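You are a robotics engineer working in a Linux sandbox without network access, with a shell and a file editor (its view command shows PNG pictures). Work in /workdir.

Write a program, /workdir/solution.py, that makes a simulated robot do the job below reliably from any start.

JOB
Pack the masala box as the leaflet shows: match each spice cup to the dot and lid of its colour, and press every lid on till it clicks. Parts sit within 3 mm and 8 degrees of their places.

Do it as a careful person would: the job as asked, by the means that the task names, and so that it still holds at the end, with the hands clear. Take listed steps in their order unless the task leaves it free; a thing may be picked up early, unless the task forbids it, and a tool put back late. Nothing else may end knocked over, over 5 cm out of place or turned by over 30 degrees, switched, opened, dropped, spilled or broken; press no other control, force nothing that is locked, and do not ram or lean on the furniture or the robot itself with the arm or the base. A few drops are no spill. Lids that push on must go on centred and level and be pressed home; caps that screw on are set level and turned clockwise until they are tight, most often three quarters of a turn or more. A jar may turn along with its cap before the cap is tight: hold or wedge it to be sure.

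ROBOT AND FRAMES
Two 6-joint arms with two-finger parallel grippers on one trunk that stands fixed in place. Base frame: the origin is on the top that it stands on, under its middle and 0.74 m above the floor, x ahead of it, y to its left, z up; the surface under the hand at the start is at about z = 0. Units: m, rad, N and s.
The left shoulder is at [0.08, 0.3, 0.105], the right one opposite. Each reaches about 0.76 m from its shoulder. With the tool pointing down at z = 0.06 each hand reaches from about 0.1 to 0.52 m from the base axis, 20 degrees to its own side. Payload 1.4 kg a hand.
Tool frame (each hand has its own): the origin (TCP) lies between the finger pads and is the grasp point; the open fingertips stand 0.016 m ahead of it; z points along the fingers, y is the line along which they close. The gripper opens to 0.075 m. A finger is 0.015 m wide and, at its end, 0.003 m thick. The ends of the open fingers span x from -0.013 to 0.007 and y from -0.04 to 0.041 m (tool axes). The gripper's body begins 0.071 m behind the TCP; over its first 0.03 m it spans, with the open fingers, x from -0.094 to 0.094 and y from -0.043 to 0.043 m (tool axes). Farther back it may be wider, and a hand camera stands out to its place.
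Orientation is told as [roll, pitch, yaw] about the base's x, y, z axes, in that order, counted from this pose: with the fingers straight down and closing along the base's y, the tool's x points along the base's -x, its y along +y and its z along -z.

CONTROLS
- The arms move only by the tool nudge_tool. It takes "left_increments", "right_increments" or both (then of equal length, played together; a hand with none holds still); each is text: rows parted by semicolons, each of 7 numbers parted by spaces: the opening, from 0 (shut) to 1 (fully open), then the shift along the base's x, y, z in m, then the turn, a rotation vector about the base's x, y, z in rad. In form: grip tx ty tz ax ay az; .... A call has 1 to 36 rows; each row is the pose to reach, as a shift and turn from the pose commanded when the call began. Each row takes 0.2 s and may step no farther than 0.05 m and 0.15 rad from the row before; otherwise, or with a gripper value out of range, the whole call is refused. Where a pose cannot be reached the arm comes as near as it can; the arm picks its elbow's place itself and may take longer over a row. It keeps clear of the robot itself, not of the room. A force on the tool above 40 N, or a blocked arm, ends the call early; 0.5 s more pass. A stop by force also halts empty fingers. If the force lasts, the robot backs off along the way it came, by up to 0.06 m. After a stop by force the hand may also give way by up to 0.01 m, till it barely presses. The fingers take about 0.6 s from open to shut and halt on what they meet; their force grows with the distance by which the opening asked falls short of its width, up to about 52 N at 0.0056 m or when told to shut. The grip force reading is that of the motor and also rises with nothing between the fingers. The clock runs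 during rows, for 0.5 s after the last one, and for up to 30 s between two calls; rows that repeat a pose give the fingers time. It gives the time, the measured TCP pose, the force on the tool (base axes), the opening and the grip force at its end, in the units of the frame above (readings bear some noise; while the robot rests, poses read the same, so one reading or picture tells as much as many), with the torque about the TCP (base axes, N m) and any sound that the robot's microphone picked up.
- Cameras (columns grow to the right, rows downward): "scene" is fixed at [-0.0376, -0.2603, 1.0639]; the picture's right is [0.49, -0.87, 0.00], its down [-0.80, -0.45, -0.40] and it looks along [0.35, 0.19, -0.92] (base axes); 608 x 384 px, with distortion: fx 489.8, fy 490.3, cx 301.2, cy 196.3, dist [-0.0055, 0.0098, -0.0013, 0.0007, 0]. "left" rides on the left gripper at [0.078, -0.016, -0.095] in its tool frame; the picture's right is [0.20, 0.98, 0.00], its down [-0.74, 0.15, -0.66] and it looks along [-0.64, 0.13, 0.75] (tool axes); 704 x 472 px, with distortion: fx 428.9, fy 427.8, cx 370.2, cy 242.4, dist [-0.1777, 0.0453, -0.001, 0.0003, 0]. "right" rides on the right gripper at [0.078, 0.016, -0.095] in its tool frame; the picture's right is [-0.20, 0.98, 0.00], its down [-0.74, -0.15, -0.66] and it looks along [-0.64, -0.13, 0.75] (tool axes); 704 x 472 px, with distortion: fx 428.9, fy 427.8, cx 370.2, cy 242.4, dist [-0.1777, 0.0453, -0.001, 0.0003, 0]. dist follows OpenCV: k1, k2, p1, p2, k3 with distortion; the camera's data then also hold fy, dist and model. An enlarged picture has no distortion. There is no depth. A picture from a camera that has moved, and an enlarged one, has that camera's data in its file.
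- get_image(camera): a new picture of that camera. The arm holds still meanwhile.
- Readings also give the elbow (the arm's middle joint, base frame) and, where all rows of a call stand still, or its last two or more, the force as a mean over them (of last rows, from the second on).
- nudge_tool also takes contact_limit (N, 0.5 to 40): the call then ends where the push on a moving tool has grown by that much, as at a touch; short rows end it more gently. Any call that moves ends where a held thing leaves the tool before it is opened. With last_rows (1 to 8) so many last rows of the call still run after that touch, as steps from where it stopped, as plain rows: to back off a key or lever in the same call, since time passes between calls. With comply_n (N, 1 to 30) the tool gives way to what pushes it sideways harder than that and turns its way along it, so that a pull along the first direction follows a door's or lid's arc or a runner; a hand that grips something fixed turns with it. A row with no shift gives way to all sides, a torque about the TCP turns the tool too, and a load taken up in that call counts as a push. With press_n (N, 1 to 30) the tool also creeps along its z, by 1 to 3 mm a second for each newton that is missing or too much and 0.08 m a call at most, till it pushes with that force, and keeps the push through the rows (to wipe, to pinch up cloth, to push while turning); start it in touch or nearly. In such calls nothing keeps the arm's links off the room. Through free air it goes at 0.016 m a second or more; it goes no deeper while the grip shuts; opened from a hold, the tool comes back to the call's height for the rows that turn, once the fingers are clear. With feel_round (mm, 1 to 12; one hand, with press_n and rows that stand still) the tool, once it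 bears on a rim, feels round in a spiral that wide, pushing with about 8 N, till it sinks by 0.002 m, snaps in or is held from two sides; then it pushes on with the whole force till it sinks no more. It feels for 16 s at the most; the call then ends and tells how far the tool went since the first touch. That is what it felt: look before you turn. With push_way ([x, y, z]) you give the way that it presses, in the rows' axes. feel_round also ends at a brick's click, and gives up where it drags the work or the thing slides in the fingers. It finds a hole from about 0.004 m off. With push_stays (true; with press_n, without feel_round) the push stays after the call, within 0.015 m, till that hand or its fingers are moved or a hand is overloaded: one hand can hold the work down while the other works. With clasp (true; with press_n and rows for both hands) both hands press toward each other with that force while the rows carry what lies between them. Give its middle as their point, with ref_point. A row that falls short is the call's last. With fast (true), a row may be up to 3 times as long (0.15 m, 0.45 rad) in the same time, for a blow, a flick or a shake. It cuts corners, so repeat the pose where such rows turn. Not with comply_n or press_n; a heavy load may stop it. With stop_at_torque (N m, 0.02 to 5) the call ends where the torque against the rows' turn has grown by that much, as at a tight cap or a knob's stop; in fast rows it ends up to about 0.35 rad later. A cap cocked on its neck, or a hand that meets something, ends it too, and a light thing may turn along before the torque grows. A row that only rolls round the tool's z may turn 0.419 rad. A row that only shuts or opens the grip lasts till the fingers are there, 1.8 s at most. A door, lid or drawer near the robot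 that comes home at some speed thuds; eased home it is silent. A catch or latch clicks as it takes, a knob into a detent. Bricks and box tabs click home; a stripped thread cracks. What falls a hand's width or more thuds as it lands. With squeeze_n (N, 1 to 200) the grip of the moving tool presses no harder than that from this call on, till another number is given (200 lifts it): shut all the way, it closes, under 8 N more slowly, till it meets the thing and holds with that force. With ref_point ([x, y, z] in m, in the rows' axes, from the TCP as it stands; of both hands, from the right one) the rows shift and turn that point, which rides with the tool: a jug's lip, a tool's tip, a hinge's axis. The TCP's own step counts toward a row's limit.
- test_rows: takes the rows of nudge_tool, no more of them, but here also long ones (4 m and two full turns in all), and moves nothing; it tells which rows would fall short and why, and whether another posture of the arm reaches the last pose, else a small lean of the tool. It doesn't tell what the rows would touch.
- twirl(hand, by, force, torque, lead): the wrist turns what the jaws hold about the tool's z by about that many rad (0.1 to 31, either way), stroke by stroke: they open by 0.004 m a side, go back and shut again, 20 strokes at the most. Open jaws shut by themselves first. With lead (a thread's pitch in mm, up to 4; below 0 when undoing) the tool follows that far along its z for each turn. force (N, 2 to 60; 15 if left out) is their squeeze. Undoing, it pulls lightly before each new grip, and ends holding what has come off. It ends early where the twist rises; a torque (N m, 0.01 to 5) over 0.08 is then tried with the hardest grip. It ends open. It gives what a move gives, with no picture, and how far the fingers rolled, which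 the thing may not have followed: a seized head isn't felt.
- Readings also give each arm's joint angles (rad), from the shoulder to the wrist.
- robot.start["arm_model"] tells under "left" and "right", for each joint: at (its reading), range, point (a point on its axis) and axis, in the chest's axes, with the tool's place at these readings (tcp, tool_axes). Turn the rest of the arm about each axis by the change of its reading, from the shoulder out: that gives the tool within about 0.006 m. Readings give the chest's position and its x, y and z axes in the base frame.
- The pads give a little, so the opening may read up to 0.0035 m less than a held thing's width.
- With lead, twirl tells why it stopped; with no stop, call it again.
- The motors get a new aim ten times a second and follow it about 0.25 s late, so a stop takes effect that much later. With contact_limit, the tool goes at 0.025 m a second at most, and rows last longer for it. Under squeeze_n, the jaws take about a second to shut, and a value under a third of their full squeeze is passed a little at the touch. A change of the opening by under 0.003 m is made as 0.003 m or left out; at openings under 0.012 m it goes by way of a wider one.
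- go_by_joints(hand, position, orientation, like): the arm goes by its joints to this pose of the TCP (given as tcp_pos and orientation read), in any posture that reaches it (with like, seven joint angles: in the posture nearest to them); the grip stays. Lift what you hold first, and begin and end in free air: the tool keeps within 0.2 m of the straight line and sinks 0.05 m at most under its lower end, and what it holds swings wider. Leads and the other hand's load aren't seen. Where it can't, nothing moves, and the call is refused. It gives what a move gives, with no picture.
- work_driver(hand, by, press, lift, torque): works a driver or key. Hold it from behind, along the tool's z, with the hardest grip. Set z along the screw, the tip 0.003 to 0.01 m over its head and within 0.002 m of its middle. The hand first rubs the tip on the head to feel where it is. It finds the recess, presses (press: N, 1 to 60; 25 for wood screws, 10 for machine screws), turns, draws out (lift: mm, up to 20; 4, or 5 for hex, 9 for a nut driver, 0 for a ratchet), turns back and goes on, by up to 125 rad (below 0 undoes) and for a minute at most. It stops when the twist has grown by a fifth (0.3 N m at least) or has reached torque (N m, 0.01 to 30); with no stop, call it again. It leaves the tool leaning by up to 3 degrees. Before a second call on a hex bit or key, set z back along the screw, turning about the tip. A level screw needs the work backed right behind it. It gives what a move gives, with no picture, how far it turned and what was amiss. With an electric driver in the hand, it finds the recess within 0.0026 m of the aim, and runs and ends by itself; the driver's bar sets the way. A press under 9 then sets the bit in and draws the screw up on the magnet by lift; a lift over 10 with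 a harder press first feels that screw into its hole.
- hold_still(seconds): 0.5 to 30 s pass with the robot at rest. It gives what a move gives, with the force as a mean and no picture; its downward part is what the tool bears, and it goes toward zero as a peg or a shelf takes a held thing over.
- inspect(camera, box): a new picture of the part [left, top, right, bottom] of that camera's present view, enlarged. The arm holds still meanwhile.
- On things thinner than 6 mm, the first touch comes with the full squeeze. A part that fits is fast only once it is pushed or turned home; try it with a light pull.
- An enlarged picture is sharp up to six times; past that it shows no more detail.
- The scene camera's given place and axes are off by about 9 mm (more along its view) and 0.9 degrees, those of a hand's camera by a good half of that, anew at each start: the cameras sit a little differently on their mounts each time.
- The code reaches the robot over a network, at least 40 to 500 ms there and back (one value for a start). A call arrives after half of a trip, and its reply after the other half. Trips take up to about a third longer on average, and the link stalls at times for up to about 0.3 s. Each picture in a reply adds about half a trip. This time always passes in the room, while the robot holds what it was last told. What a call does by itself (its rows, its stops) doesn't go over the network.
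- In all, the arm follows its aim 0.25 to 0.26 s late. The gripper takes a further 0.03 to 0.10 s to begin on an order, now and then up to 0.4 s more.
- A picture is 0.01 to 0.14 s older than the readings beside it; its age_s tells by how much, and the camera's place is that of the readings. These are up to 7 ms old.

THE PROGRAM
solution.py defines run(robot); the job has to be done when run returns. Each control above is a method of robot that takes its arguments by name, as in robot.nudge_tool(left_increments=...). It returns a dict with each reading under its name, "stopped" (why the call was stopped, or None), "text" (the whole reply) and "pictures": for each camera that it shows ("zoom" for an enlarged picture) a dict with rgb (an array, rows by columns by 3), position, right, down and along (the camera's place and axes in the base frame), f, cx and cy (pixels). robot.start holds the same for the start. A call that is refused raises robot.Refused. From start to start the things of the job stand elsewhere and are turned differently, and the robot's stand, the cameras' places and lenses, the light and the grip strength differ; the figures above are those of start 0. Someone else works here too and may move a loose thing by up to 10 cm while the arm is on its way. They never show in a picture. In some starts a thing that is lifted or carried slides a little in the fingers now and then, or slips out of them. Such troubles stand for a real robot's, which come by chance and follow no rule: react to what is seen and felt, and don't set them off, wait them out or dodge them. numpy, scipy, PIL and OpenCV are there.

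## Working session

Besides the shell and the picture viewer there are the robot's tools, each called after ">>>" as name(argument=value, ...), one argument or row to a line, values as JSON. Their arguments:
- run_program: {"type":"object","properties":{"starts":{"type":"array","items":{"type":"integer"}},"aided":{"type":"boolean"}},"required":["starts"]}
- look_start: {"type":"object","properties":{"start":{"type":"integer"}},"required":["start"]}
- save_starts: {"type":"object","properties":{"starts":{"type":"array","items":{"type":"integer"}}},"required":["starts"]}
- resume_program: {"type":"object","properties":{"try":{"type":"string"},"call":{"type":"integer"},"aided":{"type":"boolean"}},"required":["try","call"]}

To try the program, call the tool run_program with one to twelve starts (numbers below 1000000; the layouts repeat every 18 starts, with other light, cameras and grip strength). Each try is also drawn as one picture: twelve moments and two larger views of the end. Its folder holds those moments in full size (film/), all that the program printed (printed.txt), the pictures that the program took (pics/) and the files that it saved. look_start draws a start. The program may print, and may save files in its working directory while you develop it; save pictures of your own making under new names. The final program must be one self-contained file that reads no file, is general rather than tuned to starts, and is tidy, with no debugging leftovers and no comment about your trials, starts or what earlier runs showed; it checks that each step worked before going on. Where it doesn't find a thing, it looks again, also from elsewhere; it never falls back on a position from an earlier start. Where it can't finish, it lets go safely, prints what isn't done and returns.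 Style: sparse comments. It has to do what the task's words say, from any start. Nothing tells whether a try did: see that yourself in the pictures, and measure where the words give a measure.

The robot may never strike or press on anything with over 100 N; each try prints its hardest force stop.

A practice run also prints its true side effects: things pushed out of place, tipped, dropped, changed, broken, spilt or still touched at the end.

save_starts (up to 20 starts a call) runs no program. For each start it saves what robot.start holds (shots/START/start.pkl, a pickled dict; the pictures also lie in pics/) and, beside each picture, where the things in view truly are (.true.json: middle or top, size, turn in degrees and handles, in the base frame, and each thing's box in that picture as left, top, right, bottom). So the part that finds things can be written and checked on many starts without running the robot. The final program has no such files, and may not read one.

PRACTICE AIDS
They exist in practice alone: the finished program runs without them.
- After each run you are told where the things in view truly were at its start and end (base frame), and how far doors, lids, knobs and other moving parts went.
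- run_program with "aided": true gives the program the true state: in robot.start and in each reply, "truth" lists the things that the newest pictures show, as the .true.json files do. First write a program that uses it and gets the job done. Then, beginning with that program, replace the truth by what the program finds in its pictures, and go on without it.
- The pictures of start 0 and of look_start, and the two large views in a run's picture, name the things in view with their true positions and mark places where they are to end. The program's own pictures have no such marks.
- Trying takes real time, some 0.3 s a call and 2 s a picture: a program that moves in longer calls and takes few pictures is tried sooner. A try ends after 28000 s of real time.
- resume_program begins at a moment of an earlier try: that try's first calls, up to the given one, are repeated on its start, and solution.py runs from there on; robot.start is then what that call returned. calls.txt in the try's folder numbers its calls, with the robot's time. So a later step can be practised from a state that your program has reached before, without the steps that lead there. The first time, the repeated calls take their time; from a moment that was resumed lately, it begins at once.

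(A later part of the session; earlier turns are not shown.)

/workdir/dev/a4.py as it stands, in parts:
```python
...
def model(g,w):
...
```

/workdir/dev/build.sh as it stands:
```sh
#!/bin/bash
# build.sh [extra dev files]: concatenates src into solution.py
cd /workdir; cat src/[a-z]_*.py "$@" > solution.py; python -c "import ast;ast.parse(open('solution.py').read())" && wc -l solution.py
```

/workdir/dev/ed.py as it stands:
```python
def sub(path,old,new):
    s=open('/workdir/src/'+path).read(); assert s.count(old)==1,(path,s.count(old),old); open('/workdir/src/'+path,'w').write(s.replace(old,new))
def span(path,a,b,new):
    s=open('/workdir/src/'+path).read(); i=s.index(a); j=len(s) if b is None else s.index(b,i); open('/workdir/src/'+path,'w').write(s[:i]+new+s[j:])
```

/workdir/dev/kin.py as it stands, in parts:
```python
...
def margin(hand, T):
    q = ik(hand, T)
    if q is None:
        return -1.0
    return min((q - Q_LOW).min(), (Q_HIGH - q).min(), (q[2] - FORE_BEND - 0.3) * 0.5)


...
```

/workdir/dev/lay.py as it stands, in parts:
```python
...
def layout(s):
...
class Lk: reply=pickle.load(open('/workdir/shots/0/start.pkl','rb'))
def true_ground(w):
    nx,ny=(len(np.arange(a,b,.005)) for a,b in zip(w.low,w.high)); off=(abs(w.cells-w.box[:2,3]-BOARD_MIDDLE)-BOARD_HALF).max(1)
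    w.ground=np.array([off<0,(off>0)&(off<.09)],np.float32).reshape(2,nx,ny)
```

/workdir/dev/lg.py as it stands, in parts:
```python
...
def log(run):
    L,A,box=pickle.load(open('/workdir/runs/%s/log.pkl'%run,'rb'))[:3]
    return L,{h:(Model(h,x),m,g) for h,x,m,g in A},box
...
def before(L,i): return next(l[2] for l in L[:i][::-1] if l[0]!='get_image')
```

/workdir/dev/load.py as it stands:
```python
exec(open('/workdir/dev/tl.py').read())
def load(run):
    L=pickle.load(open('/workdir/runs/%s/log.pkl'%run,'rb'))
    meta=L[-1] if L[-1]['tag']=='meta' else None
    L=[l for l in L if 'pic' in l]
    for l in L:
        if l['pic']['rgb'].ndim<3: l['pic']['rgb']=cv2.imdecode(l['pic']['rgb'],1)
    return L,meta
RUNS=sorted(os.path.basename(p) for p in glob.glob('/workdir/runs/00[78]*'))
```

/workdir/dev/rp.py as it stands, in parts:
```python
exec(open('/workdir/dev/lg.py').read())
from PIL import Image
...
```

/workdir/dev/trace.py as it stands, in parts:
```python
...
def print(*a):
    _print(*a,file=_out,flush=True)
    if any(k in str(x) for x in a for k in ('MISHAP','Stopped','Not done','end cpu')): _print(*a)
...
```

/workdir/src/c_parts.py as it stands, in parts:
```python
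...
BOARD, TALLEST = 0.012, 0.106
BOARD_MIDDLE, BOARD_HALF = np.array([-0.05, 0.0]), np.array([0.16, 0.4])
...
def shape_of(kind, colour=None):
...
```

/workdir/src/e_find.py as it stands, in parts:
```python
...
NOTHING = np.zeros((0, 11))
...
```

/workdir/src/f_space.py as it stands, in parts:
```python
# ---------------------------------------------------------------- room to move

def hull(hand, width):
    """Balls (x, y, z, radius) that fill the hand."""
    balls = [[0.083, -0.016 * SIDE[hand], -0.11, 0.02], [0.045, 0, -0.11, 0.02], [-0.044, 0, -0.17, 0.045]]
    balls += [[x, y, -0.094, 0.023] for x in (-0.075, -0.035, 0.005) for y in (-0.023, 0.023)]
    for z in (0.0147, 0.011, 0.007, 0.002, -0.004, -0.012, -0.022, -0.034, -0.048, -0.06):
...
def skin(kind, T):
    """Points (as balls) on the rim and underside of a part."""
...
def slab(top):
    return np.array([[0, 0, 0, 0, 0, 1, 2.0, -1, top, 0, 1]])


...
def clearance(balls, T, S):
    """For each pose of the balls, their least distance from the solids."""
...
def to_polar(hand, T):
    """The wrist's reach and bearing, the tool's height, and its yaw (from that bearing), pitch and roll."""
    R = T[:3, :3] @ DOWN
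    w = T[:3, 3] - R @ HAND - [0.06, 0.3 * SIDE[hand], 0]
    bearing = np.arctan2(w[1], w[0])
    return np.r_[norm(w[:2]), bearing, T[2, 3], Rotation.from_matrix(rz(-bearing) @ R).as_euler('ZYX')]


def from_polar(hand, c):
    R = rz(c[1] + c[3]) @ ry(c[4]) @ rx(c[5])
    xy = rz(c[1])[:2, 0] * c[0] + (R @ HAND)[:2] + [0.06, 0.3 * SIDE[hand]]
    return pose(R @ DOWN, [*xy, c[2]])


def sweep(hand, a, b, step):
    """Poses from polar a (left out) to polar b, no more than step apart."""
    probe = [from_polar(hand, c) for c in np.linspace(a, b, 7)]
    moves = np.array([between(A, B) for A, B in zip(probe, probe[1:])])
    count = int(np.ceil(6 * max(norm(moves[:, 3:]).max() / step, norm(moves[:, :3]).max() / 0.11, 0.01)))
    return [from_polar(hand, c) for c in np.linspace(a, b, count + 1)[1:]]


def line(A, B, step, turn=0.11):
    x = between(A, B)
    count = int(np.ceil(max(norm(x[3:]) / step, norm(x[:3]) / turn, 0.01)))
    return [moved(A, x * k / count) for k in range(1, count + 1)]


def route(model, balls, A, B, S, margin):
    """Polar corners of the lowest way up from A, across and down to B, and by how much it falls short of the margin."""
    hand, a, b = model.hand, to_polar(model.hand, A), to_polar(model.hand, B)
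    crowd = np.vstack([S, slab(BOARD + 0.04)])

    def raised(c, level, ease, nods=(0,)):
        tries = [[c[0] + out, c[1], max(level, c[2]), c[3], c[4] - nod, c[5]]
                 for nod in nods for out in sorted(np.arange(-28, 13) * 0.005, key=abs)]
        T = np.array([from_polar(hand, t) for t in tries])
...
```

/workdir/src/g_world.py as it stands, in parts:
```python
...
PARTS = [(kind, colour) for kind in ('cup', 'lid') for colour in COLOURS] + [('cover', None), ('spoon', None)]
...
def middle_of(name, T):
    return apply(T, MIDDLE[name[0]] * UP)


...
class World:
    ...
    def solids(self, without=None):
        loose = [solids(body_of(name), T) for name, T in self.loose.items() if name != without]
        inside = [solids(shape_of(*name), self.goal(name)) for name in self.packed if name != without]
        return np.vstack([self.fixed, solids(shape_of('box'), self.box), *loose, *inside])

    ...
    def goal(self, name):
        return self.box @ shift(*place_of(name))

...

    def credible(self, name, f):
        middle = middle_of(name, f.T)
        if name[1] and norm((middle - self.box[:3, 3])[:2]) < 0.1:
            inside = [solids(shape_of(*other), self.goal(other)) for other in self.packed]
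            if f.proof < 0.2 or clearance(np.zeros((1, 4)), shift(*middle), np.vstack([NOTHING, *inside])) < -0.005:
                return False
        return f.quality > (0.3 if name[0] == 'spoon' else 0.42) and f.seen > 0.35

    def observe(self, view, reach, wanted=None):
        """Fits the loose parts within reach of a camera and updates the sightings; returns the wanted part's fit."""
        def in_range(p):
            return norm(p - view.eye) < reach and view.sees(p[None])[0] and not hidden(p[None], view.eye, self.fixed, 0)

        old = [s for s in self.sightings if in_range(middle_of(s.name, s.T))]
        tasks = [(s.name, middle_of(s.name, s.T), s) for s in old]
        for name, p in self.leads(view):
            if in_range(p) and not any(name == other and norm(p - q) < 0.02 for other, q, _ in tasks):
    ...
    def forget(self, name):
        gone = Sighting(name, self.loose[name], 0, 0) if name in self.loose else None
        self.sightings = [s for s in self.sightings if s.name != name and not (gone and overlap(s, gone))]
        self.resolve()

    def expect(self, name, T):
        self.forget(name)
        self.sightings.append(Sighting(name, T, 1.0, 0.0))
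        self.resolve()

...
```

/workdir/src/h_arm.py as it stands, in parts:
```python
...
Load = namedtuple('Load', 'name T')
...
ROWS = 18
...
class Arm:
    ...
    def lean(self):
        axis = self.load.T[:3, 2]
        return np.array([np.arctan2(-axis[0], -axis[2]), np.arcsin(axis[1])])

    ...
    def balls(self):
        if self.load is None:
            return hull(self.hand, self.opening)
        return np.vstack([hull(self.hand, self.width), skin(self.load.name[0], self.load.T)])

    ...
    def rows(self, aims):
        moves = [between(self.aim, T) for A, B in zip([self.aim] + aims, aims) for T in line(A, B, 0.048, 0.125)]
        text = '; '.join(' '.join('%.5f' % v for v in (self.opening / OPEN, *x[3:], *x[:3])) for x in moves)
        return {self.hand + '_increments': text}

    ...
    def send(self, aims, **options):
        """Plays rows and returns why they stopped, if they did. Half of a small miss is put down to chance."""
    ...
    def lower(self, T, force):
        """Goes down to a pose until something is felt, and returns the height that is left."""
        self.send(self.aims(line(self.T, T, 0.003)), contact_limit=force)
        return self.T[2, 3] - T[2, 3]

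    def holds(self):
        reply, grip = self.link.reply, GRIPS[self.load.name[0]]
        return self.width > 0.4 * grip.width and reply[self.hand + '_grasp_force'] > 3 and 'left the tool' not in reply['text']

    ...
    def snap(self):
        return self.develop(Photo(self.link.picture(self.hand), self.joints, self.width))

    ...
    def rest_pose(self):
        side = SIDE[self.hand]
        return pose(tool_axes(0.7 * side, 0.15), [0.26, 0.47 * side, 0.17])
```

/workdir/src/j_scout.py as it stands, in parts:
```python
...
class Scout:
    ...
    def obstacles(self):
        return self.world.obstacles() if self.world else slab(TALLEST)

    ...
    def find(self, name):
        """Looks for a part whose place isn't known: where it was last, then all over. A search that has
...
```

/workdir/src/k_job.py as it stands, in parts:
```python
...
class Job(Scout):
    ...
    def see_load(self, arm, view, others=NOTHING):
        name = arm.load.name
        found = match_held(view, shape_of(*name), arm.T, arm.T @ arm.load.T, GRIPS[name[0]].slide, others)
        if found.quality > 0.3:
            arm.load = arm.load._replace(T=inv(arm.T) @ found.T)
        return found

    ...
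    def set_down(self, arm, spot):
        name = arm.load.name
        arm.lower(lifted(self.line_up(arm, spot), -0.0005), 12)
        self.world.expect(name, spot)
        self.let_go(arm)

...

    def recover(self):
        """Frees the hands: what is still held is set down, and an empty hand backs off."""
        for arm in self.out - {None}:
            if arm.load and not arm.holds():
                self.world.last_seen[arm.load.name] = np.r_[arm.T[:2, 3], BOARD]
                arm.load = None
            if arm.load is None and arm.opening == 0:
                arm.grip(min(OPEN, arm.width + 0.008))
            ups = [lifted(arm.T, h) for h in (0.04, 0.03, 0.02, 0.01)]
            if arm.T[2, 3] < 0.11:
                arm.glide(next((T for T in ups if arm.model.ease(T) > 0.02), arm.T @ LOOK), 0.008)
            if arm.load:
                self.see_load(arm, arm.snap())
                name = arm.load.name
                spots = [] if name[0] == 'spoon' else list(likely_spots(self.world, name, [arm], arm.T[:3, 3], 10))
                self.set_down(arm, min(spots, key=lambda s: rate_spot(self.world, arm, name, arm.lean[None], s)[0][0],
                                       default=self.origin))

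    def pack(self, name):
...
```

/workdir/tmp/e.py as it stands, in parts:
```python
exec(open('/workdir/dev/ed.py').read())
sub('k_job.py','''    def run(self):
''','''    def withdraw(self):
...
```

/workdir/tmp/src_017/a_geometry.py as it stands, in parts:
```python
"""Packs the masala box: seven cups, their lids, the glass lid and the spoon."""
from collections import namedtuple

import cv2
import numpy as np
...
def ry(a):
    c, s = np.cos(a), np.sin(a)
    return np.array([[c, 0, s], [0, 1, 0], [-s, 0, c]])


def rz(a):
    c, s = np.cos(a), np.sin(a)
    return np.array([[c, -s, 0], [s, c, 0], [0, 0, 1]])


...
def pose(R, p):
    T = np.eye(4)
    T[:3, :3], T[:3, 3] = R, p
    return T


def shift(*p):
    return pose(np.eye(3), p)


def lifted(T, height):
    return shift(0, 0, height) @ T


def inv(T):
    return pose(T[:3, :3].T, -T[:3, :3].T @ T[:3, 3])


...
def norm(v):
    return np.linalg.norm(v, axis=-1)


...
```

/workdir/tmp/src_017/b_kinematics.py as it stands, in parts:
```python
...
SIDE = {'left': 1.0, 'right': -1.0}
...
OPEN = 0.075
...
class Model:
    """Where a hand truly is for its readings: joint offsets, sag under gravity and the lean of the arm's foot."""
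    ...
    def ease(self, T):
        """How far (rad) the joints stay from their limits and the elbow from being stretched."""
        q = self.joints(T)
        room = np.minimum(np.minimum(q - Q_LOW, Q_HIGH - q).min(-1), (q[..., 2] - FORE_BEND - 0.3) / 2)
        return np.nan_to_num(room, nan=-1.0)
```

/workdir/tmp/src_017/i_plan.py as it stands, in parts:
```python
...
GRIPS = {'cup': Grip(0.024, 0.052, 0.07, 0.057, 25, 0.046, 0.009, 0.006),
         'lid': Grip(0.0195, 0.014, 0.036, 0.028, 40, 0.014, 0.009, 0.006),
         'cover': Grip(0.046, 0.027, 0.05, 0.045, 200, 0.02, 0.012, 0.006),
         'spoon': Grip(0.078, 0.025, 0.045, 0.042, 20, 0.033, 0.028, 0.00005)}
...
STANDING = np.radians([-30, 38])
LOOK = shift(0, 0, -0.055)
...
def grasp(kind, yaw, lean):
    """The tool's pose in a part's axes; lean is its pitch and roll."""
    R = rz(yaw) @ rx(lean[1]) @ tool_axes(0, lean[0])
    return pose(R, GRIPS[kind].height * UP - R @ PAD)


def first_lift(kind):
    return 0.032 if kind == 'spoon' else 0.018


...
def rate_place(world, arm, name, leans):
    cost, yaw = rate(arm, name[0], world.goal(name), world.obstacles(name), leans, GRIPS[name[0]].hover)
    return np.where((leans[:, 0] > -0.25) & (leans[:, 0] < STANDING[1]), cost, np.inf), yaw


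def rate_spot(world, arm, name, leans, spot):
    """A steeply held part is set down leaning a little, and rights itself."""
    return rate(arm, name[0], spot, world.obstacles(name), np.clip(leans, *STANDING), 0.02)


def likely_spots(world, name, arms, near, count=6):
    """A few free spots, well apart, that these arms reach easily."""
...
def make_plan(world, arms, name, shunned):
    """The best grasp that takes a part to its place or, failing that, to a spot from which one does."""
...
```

```bash
cd /workdir && grep -n "MISHAP\|PLAN ('cup', 'red')" runs/019_start59/trace.txt | head -20; grep -n -B12 -A30 "PLAN ('cup', 'red')" runs/019_start59/trace.txt | sed -n 1,110p | cut -c1-220; cat dev/lg.py dev/lab.py dev/mkresume.py
```

```text
20: 122.0 PLAN ('cup', 'red') [423.8 255.5  10.7] t0 2.5 left [13.  0. -7.] [163.8  16.1   0. ]
29: 149.0 PLAN ('cup', 'red') [163.8  16.1   0. ] t0 0.4 right [13.  0. 72.] None
35: 169.7 #89 MISHAP ('cup', 'red') it slipped out of the fingers
38: 177.0 PLAN ('cup', 'red') [92.8  8.1  2.1] t2 1.8 right [ 26.   0. 184.] None
43: 193.6 #103 MISHAP ('cup', 'red') there is no free way
45: 197.1 #105 MISHAP ('cup', 'red') there is no free way
47: 200.6 #107 MISHAP ('cup', 'red') there is no free way
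49: 200.6 #108 MISHAP ('cup', 'red') there is no free way
51: 200.6 #109 MISHAP ('cup', 'red') there is no free way
53: 200.6 #110 MISHAP ('cup', 'red') there is no free way
55: 200.6 #111 MISHAP ('cup', 'red') there is no free way
57: 200.6 #112 MISHAP ('cup', 'red') there is no free way
59: 200.6 #113 MISHAP ('cup', 'red') there is no free way
61: 200.6 #114 MISHAP ('cup', 'red') there is no free way
63: 200.6 #115 MISHAP ('cup', 'red') there is no free way
65: 200.6 #116 MISHAP ('cup', 'red') there is no free way
67: 200.6 #117 MISHAP ('cup', 'red') there is no free way
69: 200.6 #118 MISHAP ('cup', 'red') there is no free way
71: 200.6 #119 MISHAP ('cup', 'red') there is no free way
73: 200.6 #120 MISHAP ('cup', 'red') there is no free way
8- 102.8 #42   settled [1.4 0.3 0.6] [ 3.5 -4.6  0.7]
9- 104.7 #43 {'squeeze_n': 25} None [] [3.4 3.1 3.6] w 51.3 24.0
10- 105.9 #45 load cup q0.74 s0.81 p0.61 pt [ 2.2 -0.1  0.7] lean [26.8  0. ] w 51.3
11- 108.7 #47 load cup q0.79 s0.81 p0.67 pt [ 2.2 -0.1  0.8] lean [26.8  0. ] w 51.3
12- 108.7 box q0.78 s0.35 p1.49 1 [-1.3  0.3 -0.2 -1.4  0.  -0.5]
13- 110.0 #49 load cup q0.78 s0.81 p0.65 pt [ 2.2 -0.1  0.7] lean [26.8  0. ] w 51.3
14- 110.0 box q0.77 s0.36 p1.50 1 [-1.3 -0.1  1.5 -0.1 -0.2 -0.4]
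15- 115.2 #54   settled [ 0.   0.7 -0.3] [ 1.1 -2.9  1.5]
16- 116.6 #55 {'contact_limit': 12} None [] [-0.4 -0.5  1.3] w 51.3 23.6
17- 116.6   lowered, left 1.4
18- 120.0 box q0.69 s0.46 p1.61 1 [-1.5  1.2  0.7 -0.5  0.6 -0.7]
19- 120.0 #59 SITS ('cup', 'yellow') q0.70 s0.92 p0.61 [ 0.2 -0.2  0.1] tilt [-0.1  0.2  0. ]
20: 122.0 PLAN ('cup', 'red') [423.8 255.5  10.7] t0 2.5 left [13.  0. -7.] [163.8  16.1   0. ]
21- 127.7 #63 observe ('cup', 'red') ('q0.71 s1.00 p0.75', [422.4, 257.5, 11.2], 0)
22- 134.6 #68   settled [ 0.5 -0.2 -1.1] [-5.7  0.8  2.2]
23- 136.4 #69 {'squeeze_n': 25} None [] [ 4.  -0.8  1.5] w 50.8 21.9
24- 137.6 #71 load cup q0.76 s0.81 p0.63 pt [ 2.1  0.1 -1.1] lean [13.1 -0.5] w 50.8
25- 142.0 #73 load cup q0.75 s0.81 p0.61 pt [ 2.2  0.1 -1.1] lean [13.1 -0.4] w 50.8
26- 144.3 #75 load cup q0.75 s0.81 p0.60 pt [ 2.1  0.1 -1.1] lean [13.1 -0.4] w 50.8
27- 146.5 #76 {'contact_limit': 12} None [] [-1.   0.5  0.4] w 50.8 22.2
28- 146.5   lowered, left 1.4
29: 149.0 PLAN ('cup', 'red') [163.8  16.1   0. ] t0 0.4 right [13.  0. 72.] None
30- 159.9 #83 observe ('cup', 'red') ('q0.75 s0.82 p0.64', [165.6, 15.1, -0.5], 0)
31- 164.1 #85   settled [ 0.3 -0.4  0.2] [ 0.1  2.3 -1. ]
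32- 165.9 #86 {'squeeze_n': 25} None [] [-1.  -2.   0.6] w 50.8 23.3
33- 167.1 #88 load cup q0.69 s0.79 p0.48 pt [-0.6 -0.3 -1.7] lean [11.3 -0.1] w 50.8
34- 169.7 #89 {} stopped in row 5 (right hand): the held thing left the tool; the commanded pose is now the measured one [] [-0.4 -0.3  0.2] w 16.3 0.1
35- 169.7 #89 MISHAP ('cup', 'red') it slipped out of the fingers
36- 173.2 box q0.72 s0.93 p4.34 3 [ 1.3  0.9 -0.4  2.2  0.8 -0.1]
37- 177.0 #94 observe ('cup', 'red') ('q0.66 s0.66 p0.45', [92.8, 8.1, 2.1], 2)
38: 177.0 PLAN ('cup', 'red') [92.8  8.1  2.1] t2 1.8 right [ 26.   0. 184.] None
39- 186.2 #97 observe ('cup', 'red') ('q0.70 s0.75 p0.61', [91.5, 9.3, 0.1], 2)
40- 190.6 #100   settled [-0.3  0.2 -0.3] [2.8 0.6 0.8]
41- 192.4 #101 {'squeeze_n': 25} None [] [ 0.5 -0.1  0.2] w 51.2 24.6
42- 193.6 #103 load cup q0.65 s0.79 p0.52 pt [ 0.2 -0.1 -1.1] lean [25.9 -0.1] w 51.2
43- 193.6 #103 MISHAP ('cup', 'red') there is no free way
44- 197.1 #105 load cup q0.70 s0.79 p0.61 pt [ 0.2 -0.1 -1. ] lean [26.  0.] w 51.2
45- 197.1 #105 MISHAP ('cup', 'red') there is no free way
46- 200.6 #107 load cup q0.69 s0.79 p0.59 pt [ 0.3 -0.  -1.2] lean [26. -0.] w 51.2
47- 200.6 #107 MISHAP ('cup', 'red') there is no free way
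48- 200.6 #108 load cup q0.69 s0.79 p0.58 pt [ 0.3 -0.1 -1.2] lean [26.  -0.1] w 51.2
49- 200.6 #108 MISHAP ('cup', 'red') there is no free way
50- 200.6 #109 load cup q0.69 s0.79 p0.58 pt [ 0.3 -0.1 -1.2] lean [26.  -0.1] w 51.2
51- 200.6 #109 MISHAP ('cup', 'red') there is no free way
52- 200.6 #110 load cup q0.68 s0.79 p0.57 pt [ 0.3 -0.1 -1.2] lean [26.  -0.1] w 51.2
53- 200.6 #110 MISHAP ('cup', 'red') there is no free way
54- 200.6 #111 load cup q0.69 s0.79 p0.58 pt [ 0.3 -0.1 -1.2] lean [26.  -0.1] w 51.2
55- 200.6 #111 MISHAP ('cup', 'red') there is no free way
56- 200.6 #112 load cup q0.69 s0.79 p0.59 pt [ 0.3 -0.1 -1.2] lean [26.  -0.1] w 51.2
57- 200.6 #112 MISHAP ('cup', 'red') there is no free way
58- 200.6 #113 load cup q0.69 s0.79 p0.58 pt [ 0.3 -0.1 -1.2] lean [26.1 -0.1] w 51.2
59- 200.6 #113 MISHAP ('cup', 'red') there is no free way
60- 200.6 #114 load cup q0.70 s0.79 p0.59 pt [ 0.3 -0.1 -1.2] lean [26.  -0.1] w 51.2
61- 200.6 #114 MISHAP ('cup', 'red') there is no free way
62- 200.6 #115 load cup q0.68 s0.79 p0.57 pt [ 0.3 -0.1 -1.2] lean [26.1 -0.1] w 51.2
63- 200.6 #115 MISHAP ('cup', 'red') there is no free way
64- 200.6 #116 load cup q0.68 s0.79 p0.57 pt [ 0.3 -0.1 -1.2] lean [26.1 -0.1] w 51.2
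65- 200.6 #116 MISHAP ('cup', 'red') there is no free way
66- 200.6 #117 load cup q0.68 s0.79 p0.57 pt [ 0.3 -0.1 -1.2] lean [26.1 -0.1] w 51.2
67- 200.6 #117 MISHAP ('cup', 'red') there is no free way
68- 200.6 #118 load cup q0.68 s0.79 p0.57 pt [ 0.3 -0.1 -1.2] lean [26.  -0.1] w 51.2
exec(open('/workdir/dev/lab.py').read())
def log(run):
    L,A,box=pickle.load(open('/workdir/runs/%s/log.pkl'%run,'rb'))[:3]
    return L,{h:(Model(h,x),m,g) for h,x,m,g in A},box
def rows(k): return np.array([r.split() for v in k for r in ([] if 'incr' not in v else k[v].split(';'))],float)
def before(L,i): return next(l[2] for l in L[:i][::-1] if l[0]!='get_image')
# camera pose of every picture from the upright things and the box dots
exec(open('/workdir/dev/load.py').read())
for f in sorted(glob.glob('/workdir/src/[a-z]_*.py')): exec(compile(open(f).read(),f,'exec'))
NAME=dict(turmeric='yellow',chilli='red',fennel='green',salt='white',mustard='black',cumin='blue',coriander='orange')
def things(run):
    st=int(run.split('start')[1]); out={}
    L,m=load(run); lids=[]
    for t in m['things']:
        n=t['name']
        if n.endswith(' cup'): out['cup',NAME[n.split()[0]]]=t
        elif n=='masala box lid': out['cover',None]=t
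        elif n=='spice spoon': out['spoon',None]=t
    full=max([l['truth'] for l in L],key=lambda T:sum(t['name']=='spice cup lid' for t in T))
    lids=[t for t in full if t['name']=='spice cup lid']
    if len(lids)<7:
        import functools
        al=[t for t in m['things'] if t['name']=='spice cup lid']; key=lambda t:tuple(t['centre']); before=set()
        for l in L+[{'truth':json.load(open(f))} for f in []]:
            s=[key(t) for t in l['truth'] if t['name']=='spice cup lid']
            before|={(a,b) for i,a in enumerate(s) for b in s[i+1:]}
        lids=sorted(al,key=lambda t:sum((key(o),key(t)) in before for o in al)-sum((key(t),key(o)) in before for o in al))
        print(run,'sorted lids',len(lids))
    for c,t in zip(COLOURS,lids): out['lid',c]=t
    return L,m,out
# mkresume.py RUN NPACKED : writes tmp/resume.py, which restores the calibration and goes on from part NPACKED
import sys,pickle,base64
L,A,box=pickle.load(open('/workdir/runs/%s/log.pkl'%sys.argv[1],'rb'))[:3]
open('/workdir/tmp/resume.py','w').write('''
import base64 as _b
def _resume(self):
    A,box=_pickle.loads(_b.b64decode(%r))
    for arm,(h,x,m,g) in zip(self.arms,A): arm.model,arm.mount,arm.grey=Model(h,x),m,g
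    self.world=w=World(box); w.packed=set(PARTS[:%d]); w.surveyed=len(w.packed)>=15
    w.last_seen[('spoon',None)]=box[:3,3]+[-.16,-.36,0]
    if not w.surveyed:
        for arm,T in sorted(self.tour(8),key=lambda s:s[0].hand):
            v=self.look(arm,T)
            if v: w.observe(v,.5)
        w.surveyed=True
Job.survey=_resume
'''%(base64.b64encode(pickle.dumps((A,box))),int(sys.argv[2])))
```

```bash
cd /workdir && cat > tmp/t59.py <<'E'
exec(open('/workdir/dev/rp.py').read())
exec(open('/workdir/dev/lay.py').read())
L,A,box=log('019_start59')
for i in range(86,106):
    l=L[i-1]
    if l[0]!='get_image': print(i,np.array(l[2]['right_tcp_pos'])*1e3,np.degrees(l[2]['right_orientation']),len(rows(l[1])))
print(rows(L[88][1])[:8]*1e3)
class Rb: start=before(L,103); Refused=Exception
sc=Scout(Rb); b,o=layout(5); sc.world=w=World(box); true_ground(w); w.surveyed=True
for n,T in o.items():
    if n not in (('cup','red'),('cup','yellow')): w.expect(n,T)
w.packed.add(('cup','yellow'))
arm=sc.arms[1]; arm.model=A['right'][0]; name=('cup','red')
arm.load=Load(name,inv(grasp('cup',0,np.radians([26,0]))))
S=w.obstacles()
(cost,),(yaw,)=rate_place(w,arm,name,arm.lean[None]); print(cost,yaw)
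T=lifted(w.goal(name)@pose(rz(yaw),0)@inv(arm.load.T),.046)
print(to_polar('right',arm.T),to_polar('right',T))
for s in w.fixed: print(s[:3],clearance(arm.balls(),arm.T,s[None]))
way,short=route(arm.model,arm.balls(),arm.T,T,S,.022); print(np.array(way),short)
for a,b in zip(way,way[1:]):
    P=np.array(sweep('right',a,b,.02)); print(clearance(arm.balls(),P,S)*1e3,arm.model.ease(P))
E
python tmp/t59.py
```

```text
86 [163.   32.1  39.4] [  1.8908 -17.5898  69.0987] 2
87 [163.1  32.1  56.8] [  1.8908 -17.4179  69.0987] 3
89 [179.3  26.4 122.2] [  1.547  -17.7044  68.9841] 16
90 [179.4  26.6 122.7] [  1.4897 -17.7617  68.9841] 2
91 [ 355.  -133.7  157.3] [  1.3178 -10.0268  24.408 ] 8
93 [144.2 -28.6 146.9] [ 1.4324 -4.4118 66.0047] 7
95 [144.2  48.6 112.4] [ -2.521  -20.4546 153.2089] 18
96 [116.5  24.9  90.8] [  -2.1772  -24.981  -177.5023] 7
98 [102.9  25.2  56. ] [  -3.8388  -25.6112 -176.1845] 3
99 [93.4 24.9 40.1] [  -4.1826  -26.2988 -176.2991] 3
100 [91.8 25.1 38.9] [  -4.1253  -26.1842 -176.5856] 1
101 [91.4 25.  38.4] [  -4.0107  -26.1842 -176.9294] 2
102 [91.4 24.9 56.3] [  -4.0107  -26.1842 -176.8148] 3
104 [92.  23.4 95.1] [  -3.8961  -26.1842 -176.8721] 6
[[  0.     0.21  -0.21  20.38  -1.38   1.59   1.11]
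 [  0.     0.37  -0.8   41.78  -1.34   1.5    1.11]
 [  0.     0.52  -1.41  63.13  -1.34   1.42   1.11]
 [  0.     0.52  -1.41  63.13  -1.34   1.42   1.11]
 [  0.    27.12  -7.9   62.71  -5.52  -3.52  -4.75]
 [  0.    53.44 -16.53  62.28 -10.11  -8.29 -10.61]
 [  0.    79.29 -27.3   61.85 -15.09 -12.86 -16.5 ]
 [  0.   104.5  -40.17  61.42 -20.46 -17.2  -22.4 ]]
0.7740903539558605 1.5358961166714349
[ 0.3196  1.3535  0.0501  1.8524 -0.4539 -0.001 ] [ 0.3681  0.2186  0.095   1.3182 -0.4538 -0.    ]
[0. 0. 0.] 0.012099712424950917
[0.06 0.3  0.  ] 0.5170997124249509
[ 0.06 -0.3   0.  ] 0.5170997124249509
[0. 0. 0.] 0.007021640394874474
[0. 0. 0.] -0.004214737464420346
[ 0.6036 -0.1195  0.135 ] 0.5170997124249509
[[ 0.3196  1.3535  0.0501  1.8524 -0.4539 -0.001 ]
 [ 0.1996  1.3535  0.1061  1.8524 -0.4539 -0.001 ]
 [ 0.3681  0.2186  0.1061  1.3182 -0.4538 -0.    ]
 [ 0.3681  0.2186  0.095   1.3182 -0.4538 -0.    ]] 0.017295343274734767
[ -4.8781 -13.5768 -19.1144 -15.4069  -4.7445   9.1341  24.415 ] [0.2318 0.2323 0.2328 0.2335 0.2342 0.2285 0.1814]
[18.4429 17.8248 22.9364 32.8955 46.3364 62.1139 68.1066 68.1076 64.9757 58.1632 50.1438 42.3747 37.6433 35.807  26.5366 21.1275 21.1212 21.1196 21.1186 22.0306 21.1263
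 21.1243 21.1238 22.9652] [0.197  0.2121 0.2268 0.2409 0.2546 0.2678 0.2805 0.2927 0.3045 0.3157 0.3264 0.3367 0.3464 0.3556 0.3642 0.3723 0.3799 0.3868 0.3932 0.3989 0.404  0.4085 0.4122 0.4152]
[13.4611] [0.4587]
```

```bash
cd /workdir && for d in runs/01[5-9]_*; do [ -f $d/trace.txt ] || continue; python - "$d" <<'E'
import sys,re
d=sys.argv[1]; n=0; out=[]
for l in open(d+'/trace.txt'):
    if "'squeeze_n'" in l: n+=1
    if 'MISHAP' in l and 'no free way' not in l: out.append('%d:%s'%(n,l.split('MISHAP')[1].strip()[:50]))
print(d[5:],'picks',n,out[:6])
E
done
```

```text
015_start15 picks 1 []
016_start0 picks 1 []
017_start20 picks 18 ["5:('cup', 'blue') it is not where it was", "5:('cup', 'blue') it is not where it was", "5:('cup', 'blue') it is not where it was", "5:('cup', 'blue') it is not where it was", "5:('cup', 'blue') it is not where it was", "5:('cup', 'blue') it is not where it was"]
017_start21 picks 17 []
017_start22 picks 18 []
017_start26 picks 16 []
017_start29 picks 0 []
017_start30 picks 18 []
018_start37 picks 0 []
018_start38 picks 18 ["11:('lid', 'white') the robot is in its own way"]
018_start41 picks 0 []
018_start42 picks 0 []
018_start43 picks 20 ["7:('cup', 'black') it slipped out of the fingers", "9:('cup', 'orange') the robot is in its own way"]
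018_start45 picks 17 ["16:('spoon', None) it does not go in"]
018_start46 picks 17 []
018_start47 picks 17 []
018_start49 picks 18 ["3:('cup', 'green') it slipped out of the fingers"]
018_start50 picks 17 []
018_start52 picks 18 ["17:('spoon', None) it does not go in", "17:('spoon', None) it is not where it was"]
018_start53 picks 0 []
019_start54 picks 18 ["11:('lid', 'white') the robot is in its own way", "16:('cover', None) it slipped out of the fingers"]
019_start55 picks 18 ["6:('cup', 'black') it slipped out of the fingers"]
019_start57 picks 18 ["14:('lid', 'blue') it slipped out of the fingers"]
019_start58 picks 17 []
019_start59 picks 4 ["3:('cup', 'red') it slipped out of the fingers", "4:('cup', 'red') a move was refused (the rows must b"]
019_start60 picks 17 []
019_start62 picks 16 []
019_start66 picks 18 ["6:('cup', 'black') it slipped out of the fingers"]
019_start69 picks 17 ["4:('cup', 'white') no hand reaches it"]
019_start71 picks 19 ["2:('cup', 'red') it slipped out of the fingers", "5:('cup', 'white') the hand does not get there", "8:('cup', 'blue') it slipped out of the fingers"]
019_start74 picks 18 ["11:('lid', 'white') the robot is in its own way"]
019_start77 picks 18 []
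```

```bash
cd /workdir && cp -r src tmp/src_019 && python - <<'E'
exec(open('dev/ed.py').read())
span('f_space.py','def route(',None,'''def slimmed(S, balls, ends, margin):
    """The solids, with each tall post made just thin enough for the ends of a way to keep the margin from it."""
    S = S.copy()
    for k in np.flatnonzero(S[:, 8] > TALL):
        S[k, 6] -= max(margin + 0.002 - clearance(balls, ends, S[k:k + 1]).min(), 0)
    return S


def route(model, balls, A, B, S, margin):
    """Polar corners of the lowest way up from A, across and down to B, and by how much it falls short of the margin."""
    hand, a, b = model.hand, to_polar(model.hand, A), to_polar(model.hand, B)

    def raised(c, level, ease, nods=(0,)):
        tries = [[c[0] + out, c[1], max(level, c[2]), c[3], c[4] - nod, c[5]]
                 for nod in nods for out in sorted(np.arange(-28, 13) * 0.005, key=abs)]
        T = np.array([from_polar(hand, t) for t in tries])
        free = clearance(balls, T, crowd[crowd[:, 8] > TALL]) > margin
        return np.array(tries[np.argmax(2 * (model.ease(T) > ease) + free)])

    def shortfall(way, solid, need):
        T = [T for start, end in zip(way, way[1:]) for T in sweep(hand, start, end, 0.012)]
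        gap = clearance(balls, np.array([from_polar(hand, way[0])] + T), solid).min()
        return max(need - gap, 0.0) + (model.ease(np.array(T)).min() < 0)

    ends = np.array([A, B])
    need, ease = np.minimum(clearance(balls, ends, S) - 0.002, 0.01), np.minimum(model.ease(ends) - 0.001, 0.04)
    best = (None, np.inf)
    for posts, bends in product((S, slimmed(S, balls, ends, margin)), (0, 3)):
        crowd = np.vstack([posts, slab(BOARD + 0.04)])
        for level in np.arange(min(a[2], b[2]), 0.24, 0.008):
            up, over = raised(a, level, ease[0]), raised(b, level, ease[1])
            via = [raised(c, level, 0.1, (0, 0.15, 0.3, 0.45)) for c in np.linspace(up, over, bends + 2)[1:-1]]
            way = [a, up, *via, over, b]
            short = shortfall(way[:2], S, need[0]) + shortfall(way[1:-1], crowd, margin) + shortfall(way[-2:], S, need[1])
            if short == 0:
                return way, short
            if short < best[1] - 0.001:
                best = (way, short)
    return best


''')
sub('a_geometry.py','from collections import namedtuple\n','from collections import namedtuple\nfrom itertools import product\n')
sub('f_space.py','''room to move

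''','''room to move

TALL = 0.15


''')
sub('h_arm.py','''        self.send(self.aims(line(self.T, T, 0.003)), contact_limit=force)
''','''        aims = self.aims(line(self.T, T, 0.003))
        while aims and not self.send(aims[:ROWS], contact_limit=force):
            aims = aims[ROWS:]
''')
span('g_world.py','    def credible(','    def observe(','''    def credible(self, name, f):
        """Whether a fit is good and leaves the part clear of what else is there."""
        point, middle = np.zeros((1, 4)), shift(*middle_of(name, f.T))
        if name[1] and norm((middle - self.box)[:3, 3]) < 0.1:
            inside = [solids(shape_of(*other), self.goal(other)) for other in self.packed]
            if f.proof < 0.2 or clearance(point, middle, np.vstack([NOTHING, *inside])) < -0.005:
                return False
        good = f.quality > (0.3 if name[0] == 'spoon' else 0.42) and f.seen > 0.35
        return good and clearance(point, middle, self.fixed[1:]) > 0.005

''')
sub('g_world.py','norm((middle - self.box)[:3, 3]) < 0.1','norm((middle - self.box)[:2, 3]) < 0.1')
E
python tmp/t59.py | tail -8; OMP_NUM_THREADS=1 timeout 550 python dev/ev6.py
```

```text
[[ 0.3196  1.3535  0.0501  1.8524 -0.4539 -0.001 ]
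 [ 0.3196  1.3535  0.1141  1.8524 -0.4539 -0.001 ]
 [ 0.3681  0.2186  0.1141  1.3182 -0.4538 -0.    ]
 [ 0.3681  0.2186  0.095   1.3182 -0.4538 -0.    ]] 0.0
[3.1169 7.0216 7.0216 7.0216] [0.2305 0.2296 0.2194 0.1563]
[16.3032 27.8137 40.8137 54.839  69.6028 67.7129 56.2746 47.0352 43.1955 43.1303 43.1282 38.7026 29.8991 29.119  29.1165 29.1176 29.9976 29.1256 29.1244 29.1236 29.1233
 30.4856] [0.1663 0.1764 0.1866 0.1968 0.2072 0.2176 0.228  0.2385 0.2491 0.2596 0.2702 0.2808 0.2913 0.3019 0.3123 0.3228 0.3332 0.3434 0.3536 0.3637 0.3737 0.3836]
[13.4611] [0.4587]
0 | b1 0s | b0 0s
1 | b2 0s | b0 0s
2 | b0 0s | b0 0s
3 | b3 0s | b0 0s
4 | b0 0s | b0 0s
5 | b0 0s | b0 0s
6 | b0 0s | b0 0s
7 | b2 0s | b0 0s
8 | b0 0s | b2 0s
9 | b2 0s | b0 0s
10 | b0 0s | b0 0s
11 | b0 0s | b1 1s
12 | b1 0s | b0 0s
13 | b1 0s | b0 0s
14 | b0 0s | b0 0s
15 | b0 0s | b0 0s
16 | b0 0s | b0 0s
17 | b1 0s | b0 0s
```

```bash
cd /workdir && cat > dev/ev8.py <<'E'
# parts displaced by up to 10 cm (or dropped along the way): is there a chain of plans and routes?
exec(open('/workdir/dev/lay.py').read())
import time,sys
from multiprocessing import Pool
np.set_printoptions(precision=3,suppress=True,linewidth=170)
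class Rb: start=Lk.reply; Refused=Exception
def chain(sc,name,P):
    w=sc.world; kind=name[0]; steps=[]
    for hop in range(4):
        w.expect(name,P); p=make_plan(w,sc.arms,name,[])
        if p.cost==np.inf: return steps+['NOPLAN']
        arm=p.arm; T=P@grasp(kind,p.yaw,p.lean); arm.load=None; arm.opening=OPEN
        if route(arm.model,hull(arm.hand,OPEN),arm.rest_pose(),T@LOOK,w.obstacles(),.022)[1]>.7*.022: return steps+['NOWAY-in']
        w.forget(name); L=inv(grasp(kind,0,p.lean)); balls=np.vstack([hull(arm.hand,GRIPS[kind].width),skin(kind,L)])
        lean=p.lean[None]
        if p.spot is None: (c,),(yaw,)=rate_place(w,arm,name,lean); goal=w.goal(name); hov=GRIPS[kind].hover
        else: (c,),(yaw,)=rate_spot(w,arm,name,lean,p.spot); goal=p.spot; hov=first_lift(kind)
        ex=p.lean[0]-np.clip(p.lean[0],*STANDING)
        B=lifted(goal@pose(rz(yaw)@ry(ex),0)@inv(L),hov)
        if route(arm.model,balls,lifted(T,first_lift(kind)),B,w.obstacles(),.022)[1]>.7*.022: return steps+['NOWAY-out']
        steps.append('%s%.0f'%(arm.hand[0],p.cost))
        if p.spot is None: return steps
        P=p.spot
    return steps+['LOOP']
def one(s):
    cv2.setNumThreads(1); rng=np.random.default_rng(s+100*int(sys.argv[1])); box,o=layout(s); out=[]; n=0
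    while n<int(sys.argv[2]):
        sc=Scout(Rb); sc.world=w=World(box); true_ground(w); w.surveyed=True
        for arm in sc.arms: arm.model=Model(arm.hand,Model.MEAN+Model.SPREAD*rng.normal(size=19))
        k=rng.integers(16); name=PARTS[k]
        if name not in o: continue
        w.packed=set(PARTS[:k])
        for m,T in o.items():
            if m not in w.packed and m!=name: w.expect(m,T)
        a=rng.uniform(0,6.3); p=o[name][:3,3]+rng.uniform(.04,.1)*np.array([np.cos(a),np.sin(a),0])
        r=shape_of(name[0]).drums[0].radius; off=(abs(p[:2]-box[:2,3]-BOARD_MIDDLE)-BOARD_HALF).max()
        if abs(off)<r*.5: continue
        p[2]=BOARD if off<0 else 0; P=shift(*p)
        if clearance(np.array([[0,0,.015,0]]),P,w.solids()[1:])<max(r,.014)+.001: continue
        n+=1; st=chain(sc,name,P)
        if st[-1].isupper() or 'NO' in st[-1]: out.append('%s %s %s'%(name,p,st))
    return s,out
for s,out in Pool(2).imap(one,range(18)): print(s,*out,sep=' | ',flush=True)
E
OMP_NUM_THREADS=1 timeout 570 python dev/ev8.py 0 30
```

```text
0
1
2 | ('lid', 'white') [ 0.131 -0.367  0.   ] ['NOWAY-out']
3
4
5
6 | ('lid', 'white') [ 0.232 -0.436  0.012] ['NOWAY-out']
7
8
9
10
11
12
13
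14
15
16
17
```

```bash
cd /workdir && python - <<'E'
s=open('dev/ev8.py').read()
s=s.replace("""        if route(arm.model,balls,lifted(T,first_lift(kind)),B,w.obstacles(),.022)[1]>.7*.022: return steps+['NOWAY-out']""",
"""        way,short=route(arm.model,balls,lifted(T,first_lift(kind)),B,w.obstacles(),.022)
        if short>.7*.022:
            print(p,short); print(np.array(way))
            for a,b in zip(way,way[1:]):
                Q=np.array(sweep(arm.hand,a,b,.02)); print((clearance(balls,Q,w.obstacles())*1e3).round(),arm.model.ease(Q).round(2))
            return steps+['NOWAY-out']""").replace("range(18))","eval(sys.argv[3]) if len(sys.argv)>3 else range(18))")
open('dev/ev8.py','w').write(s)
E
OMP_NUM_THREADS=1 timeout 570 python dev/ev8.py 0 30 "[2,6]"
```

```text
Plan(cost=np.float64(7.363990553706763), arm=<__main__.Arm object at 0x7fae059a7260>, lean=array([-0.349,  0.   ]), yaw=np.float64(-1.631369677419397), spot=array([[ 1.   ,  0.   ,  0.   ,  0.22 ],
       [ 0.   ,  1.   ,  0.   , -0.02 ],
       [ 0.   ,  0.   ,  1.   ,  0.012],
       [ 0.   ,  0.   ,  0.   ,  1.   ]])) 0.02869484125854415
[[ 0.18  -1.205  0.047 -0.426  0.349  0.   ]
 [ 0.185 -1.205  0.103 -0.426  0.349  0.   ]
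 [ 0.37   1.313  0.103  0.96   0.349  0.   ]
 [ 0.37   1.313  0.059  0.96   0.349  0.   ]]
[10. 11. 13.] [0.21 0.12 0.04]
[14. 16. 19. 21. 24. 21. 14.  7.  1.  1. -2. -4. -4. -6. -6. -4.  1.  7. 15. 25. 29. 29. 28. 28. 28. 28. 28. 29. 29. 32. 39. 48. 38. 30. 25. 23. 23. 25. 29. 38.] [0.05 0.05 0.05 0.05 0.05 0.05 0.05 0.05 0.05 0.05 0.05 0.05 0.05 0.05 0.06 0.06 0.06 0.06 0.06 0.06 0.06 0.06 0.06 0.06 0.07 0.07 0.07 0.07 0.07 0.07 0.07 0.08 0.08
 0.08 0.08 0.08 0.08 0.08 0.08 0.09]
[32. 31. 25.] [0.14 0.2  0.25]
2 | ('lid', 'white') [ 0.131 -0.367  0.   ] ['NOWAY-out']
6 | ('lid', 'white') [ 0.232 -0.436  0.012] ['NOWAY-out']
```

```bash
cd /workdir && cat > dev/slips.py <<'E'
exec(open('/workdir/dev/lg.py').read())
import sys,re
np.set_printoptions(precision=0,suppress=True,linewidth=170)
for d in sorted(glob.glob('/workdir/runs/%s_start*'%sys.argv[1])):
    if not os.path.exists(d+'/log.pkl'): continue
    t=open(d+'/trace.txt').read().split('\n'); L=None
    for j,l in enumerate(t):
        if 'slipped out' in l:
            L=L or pickle.load(open(d+'/log.pkl','rb'))[0]; i=int(re.search(r'#(\d+)',l).group(1)); c,k,r=L[i-1][:3]; h=[x for x in SIDE if x+'_increments' in k][0]
            g=next(x for x in L[:i][::-1] if x[0]!='get_image' and 'squeeze_n' in x[1])[2]
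            nxt=next((x for x in t[j:] if 'PLAN' in x),'')
            print(os.path.basename(d),l.split('MISHAP')[1][:20],'grasp',np.array(g[h+'_tcp_pos'])*1e3,'slip',np.array(r[h+'_tcp_pos'])*1e3,'dt %.1f'%(r['clock']-g['clock']),r['stopped'] and r['stopped'][:16],'->',nxt[nxt.find(')')+1:][:32], [x for x in r['text'].split('\n') if x.startswith('heard')])
E
python dev/slips.py '01[89]'
```

```text
018_start43  ('cup', 'black') it grasp [529. 257.  45.] slip [528. 259. 123.] dt 4.4 stopped in row 5 ->  [518.  246.1  11.5] t20 2.0 lef []
018_start49  ('cup', 'green') it grasp [495.  95.  41.] slip [474.  89. 107.] dt 4.5 stopped in row 4 ->  [500.1  91.5  10. ] t1 3.3 righ []
019_start54  ('cover', None) it  grasp [ 427. -350.   66.] slip [ 426. -349.  155.] dt 3.8 stopped in row 4 ->  [ 419.6 -350.5   13.7] t0 0.2 r []
019_start55  ('cup', 'black') it grasp [540. 231.  39.] slip [539. 196. 112.] dt 5.3 stopped in row 5 ->  [546.9 226.6  10.3] t2 3.7 left []
019_start57  ('lid', 'blue') it  grasp [302. 235.  40.] slip [360. 122. 114.] dt 4.5 stopped in row 9 ->  [344.7 174.2  12. ] t0 1.2 left []
019_start59  ('cup', 'red') it s grasp [163.  32.  39.] slip [179.  26. 122.] dt 3.8 stopped in row 5 ->  [92.8  8.1  2.1] t2 1.8 right [ []
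019_start66  ('cup', 'black') it grasp [514. 252.  38.] slip [511. 118. 117.] dt 4.6 stopped in row 1 ->  [492.3 149.1  12.6] t2 2.4 left []
019_start71  ('cup', 'red') it s grasp [367. 316.  54.] slip [372. 306. 119.] dt 4.7 stopped in row 4 ->  [349.5 309.9  12.9] t0 2.1 left []
019_start71  ('cup', 'blue') it  grasp [297.  89.  51.] slip [307.  73. 118.] dt 5.4 stopped in row 4 ->  [286.5 105.2  12.8] t1 0.8 righ []
```

```bash
cd /workdir && python - <<'E'
exec(open('dev/ed.py').read())
sub('k_job.py','''            if arm.load:
                self.see_load(arm, arm.snap())
                name = arm.load.name
                spots = [] if name[0] == 'spoon' else list(likely_spots(self.world, name, [arm], arm.T[:3, 3], 10))
                self.set_down(arm, min(spots, key=lambda s: rate_spot(self.world, arm, name, arm.lean[None], s)[0][0],
                                       default=self.origin))
''','''            if arm.load:
                self.put_aside(arm)
''')
sub('k_job.py','''    def recover(self):
''','''    def put_aside(self, arm):
        """Sets the load down on a free spot or, failing that, where it was taken from."""
        name = arm.load.name
        self.see_load(arm, arm.snap())
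        spots = [] if name[0] == 'spoon' else list(likely_spots(self.world, name, [arm], arm.T[:3, 3], 10))
        for spot in sorted(spots, key=lambda s: rate_spot(self.world, arm, name, arm.lean[None], s)[0][0])[:3]:
            try:
                return self.set_down(arm, spot)
            except Mishap:
                if not (arm.load and arm.holds()):
                    raise
        return self.set_down(arm, self.origin)

    def recover(self):
''')
E
dev/build.sh dev/trace.py
```

```text
1777 solution.py
```

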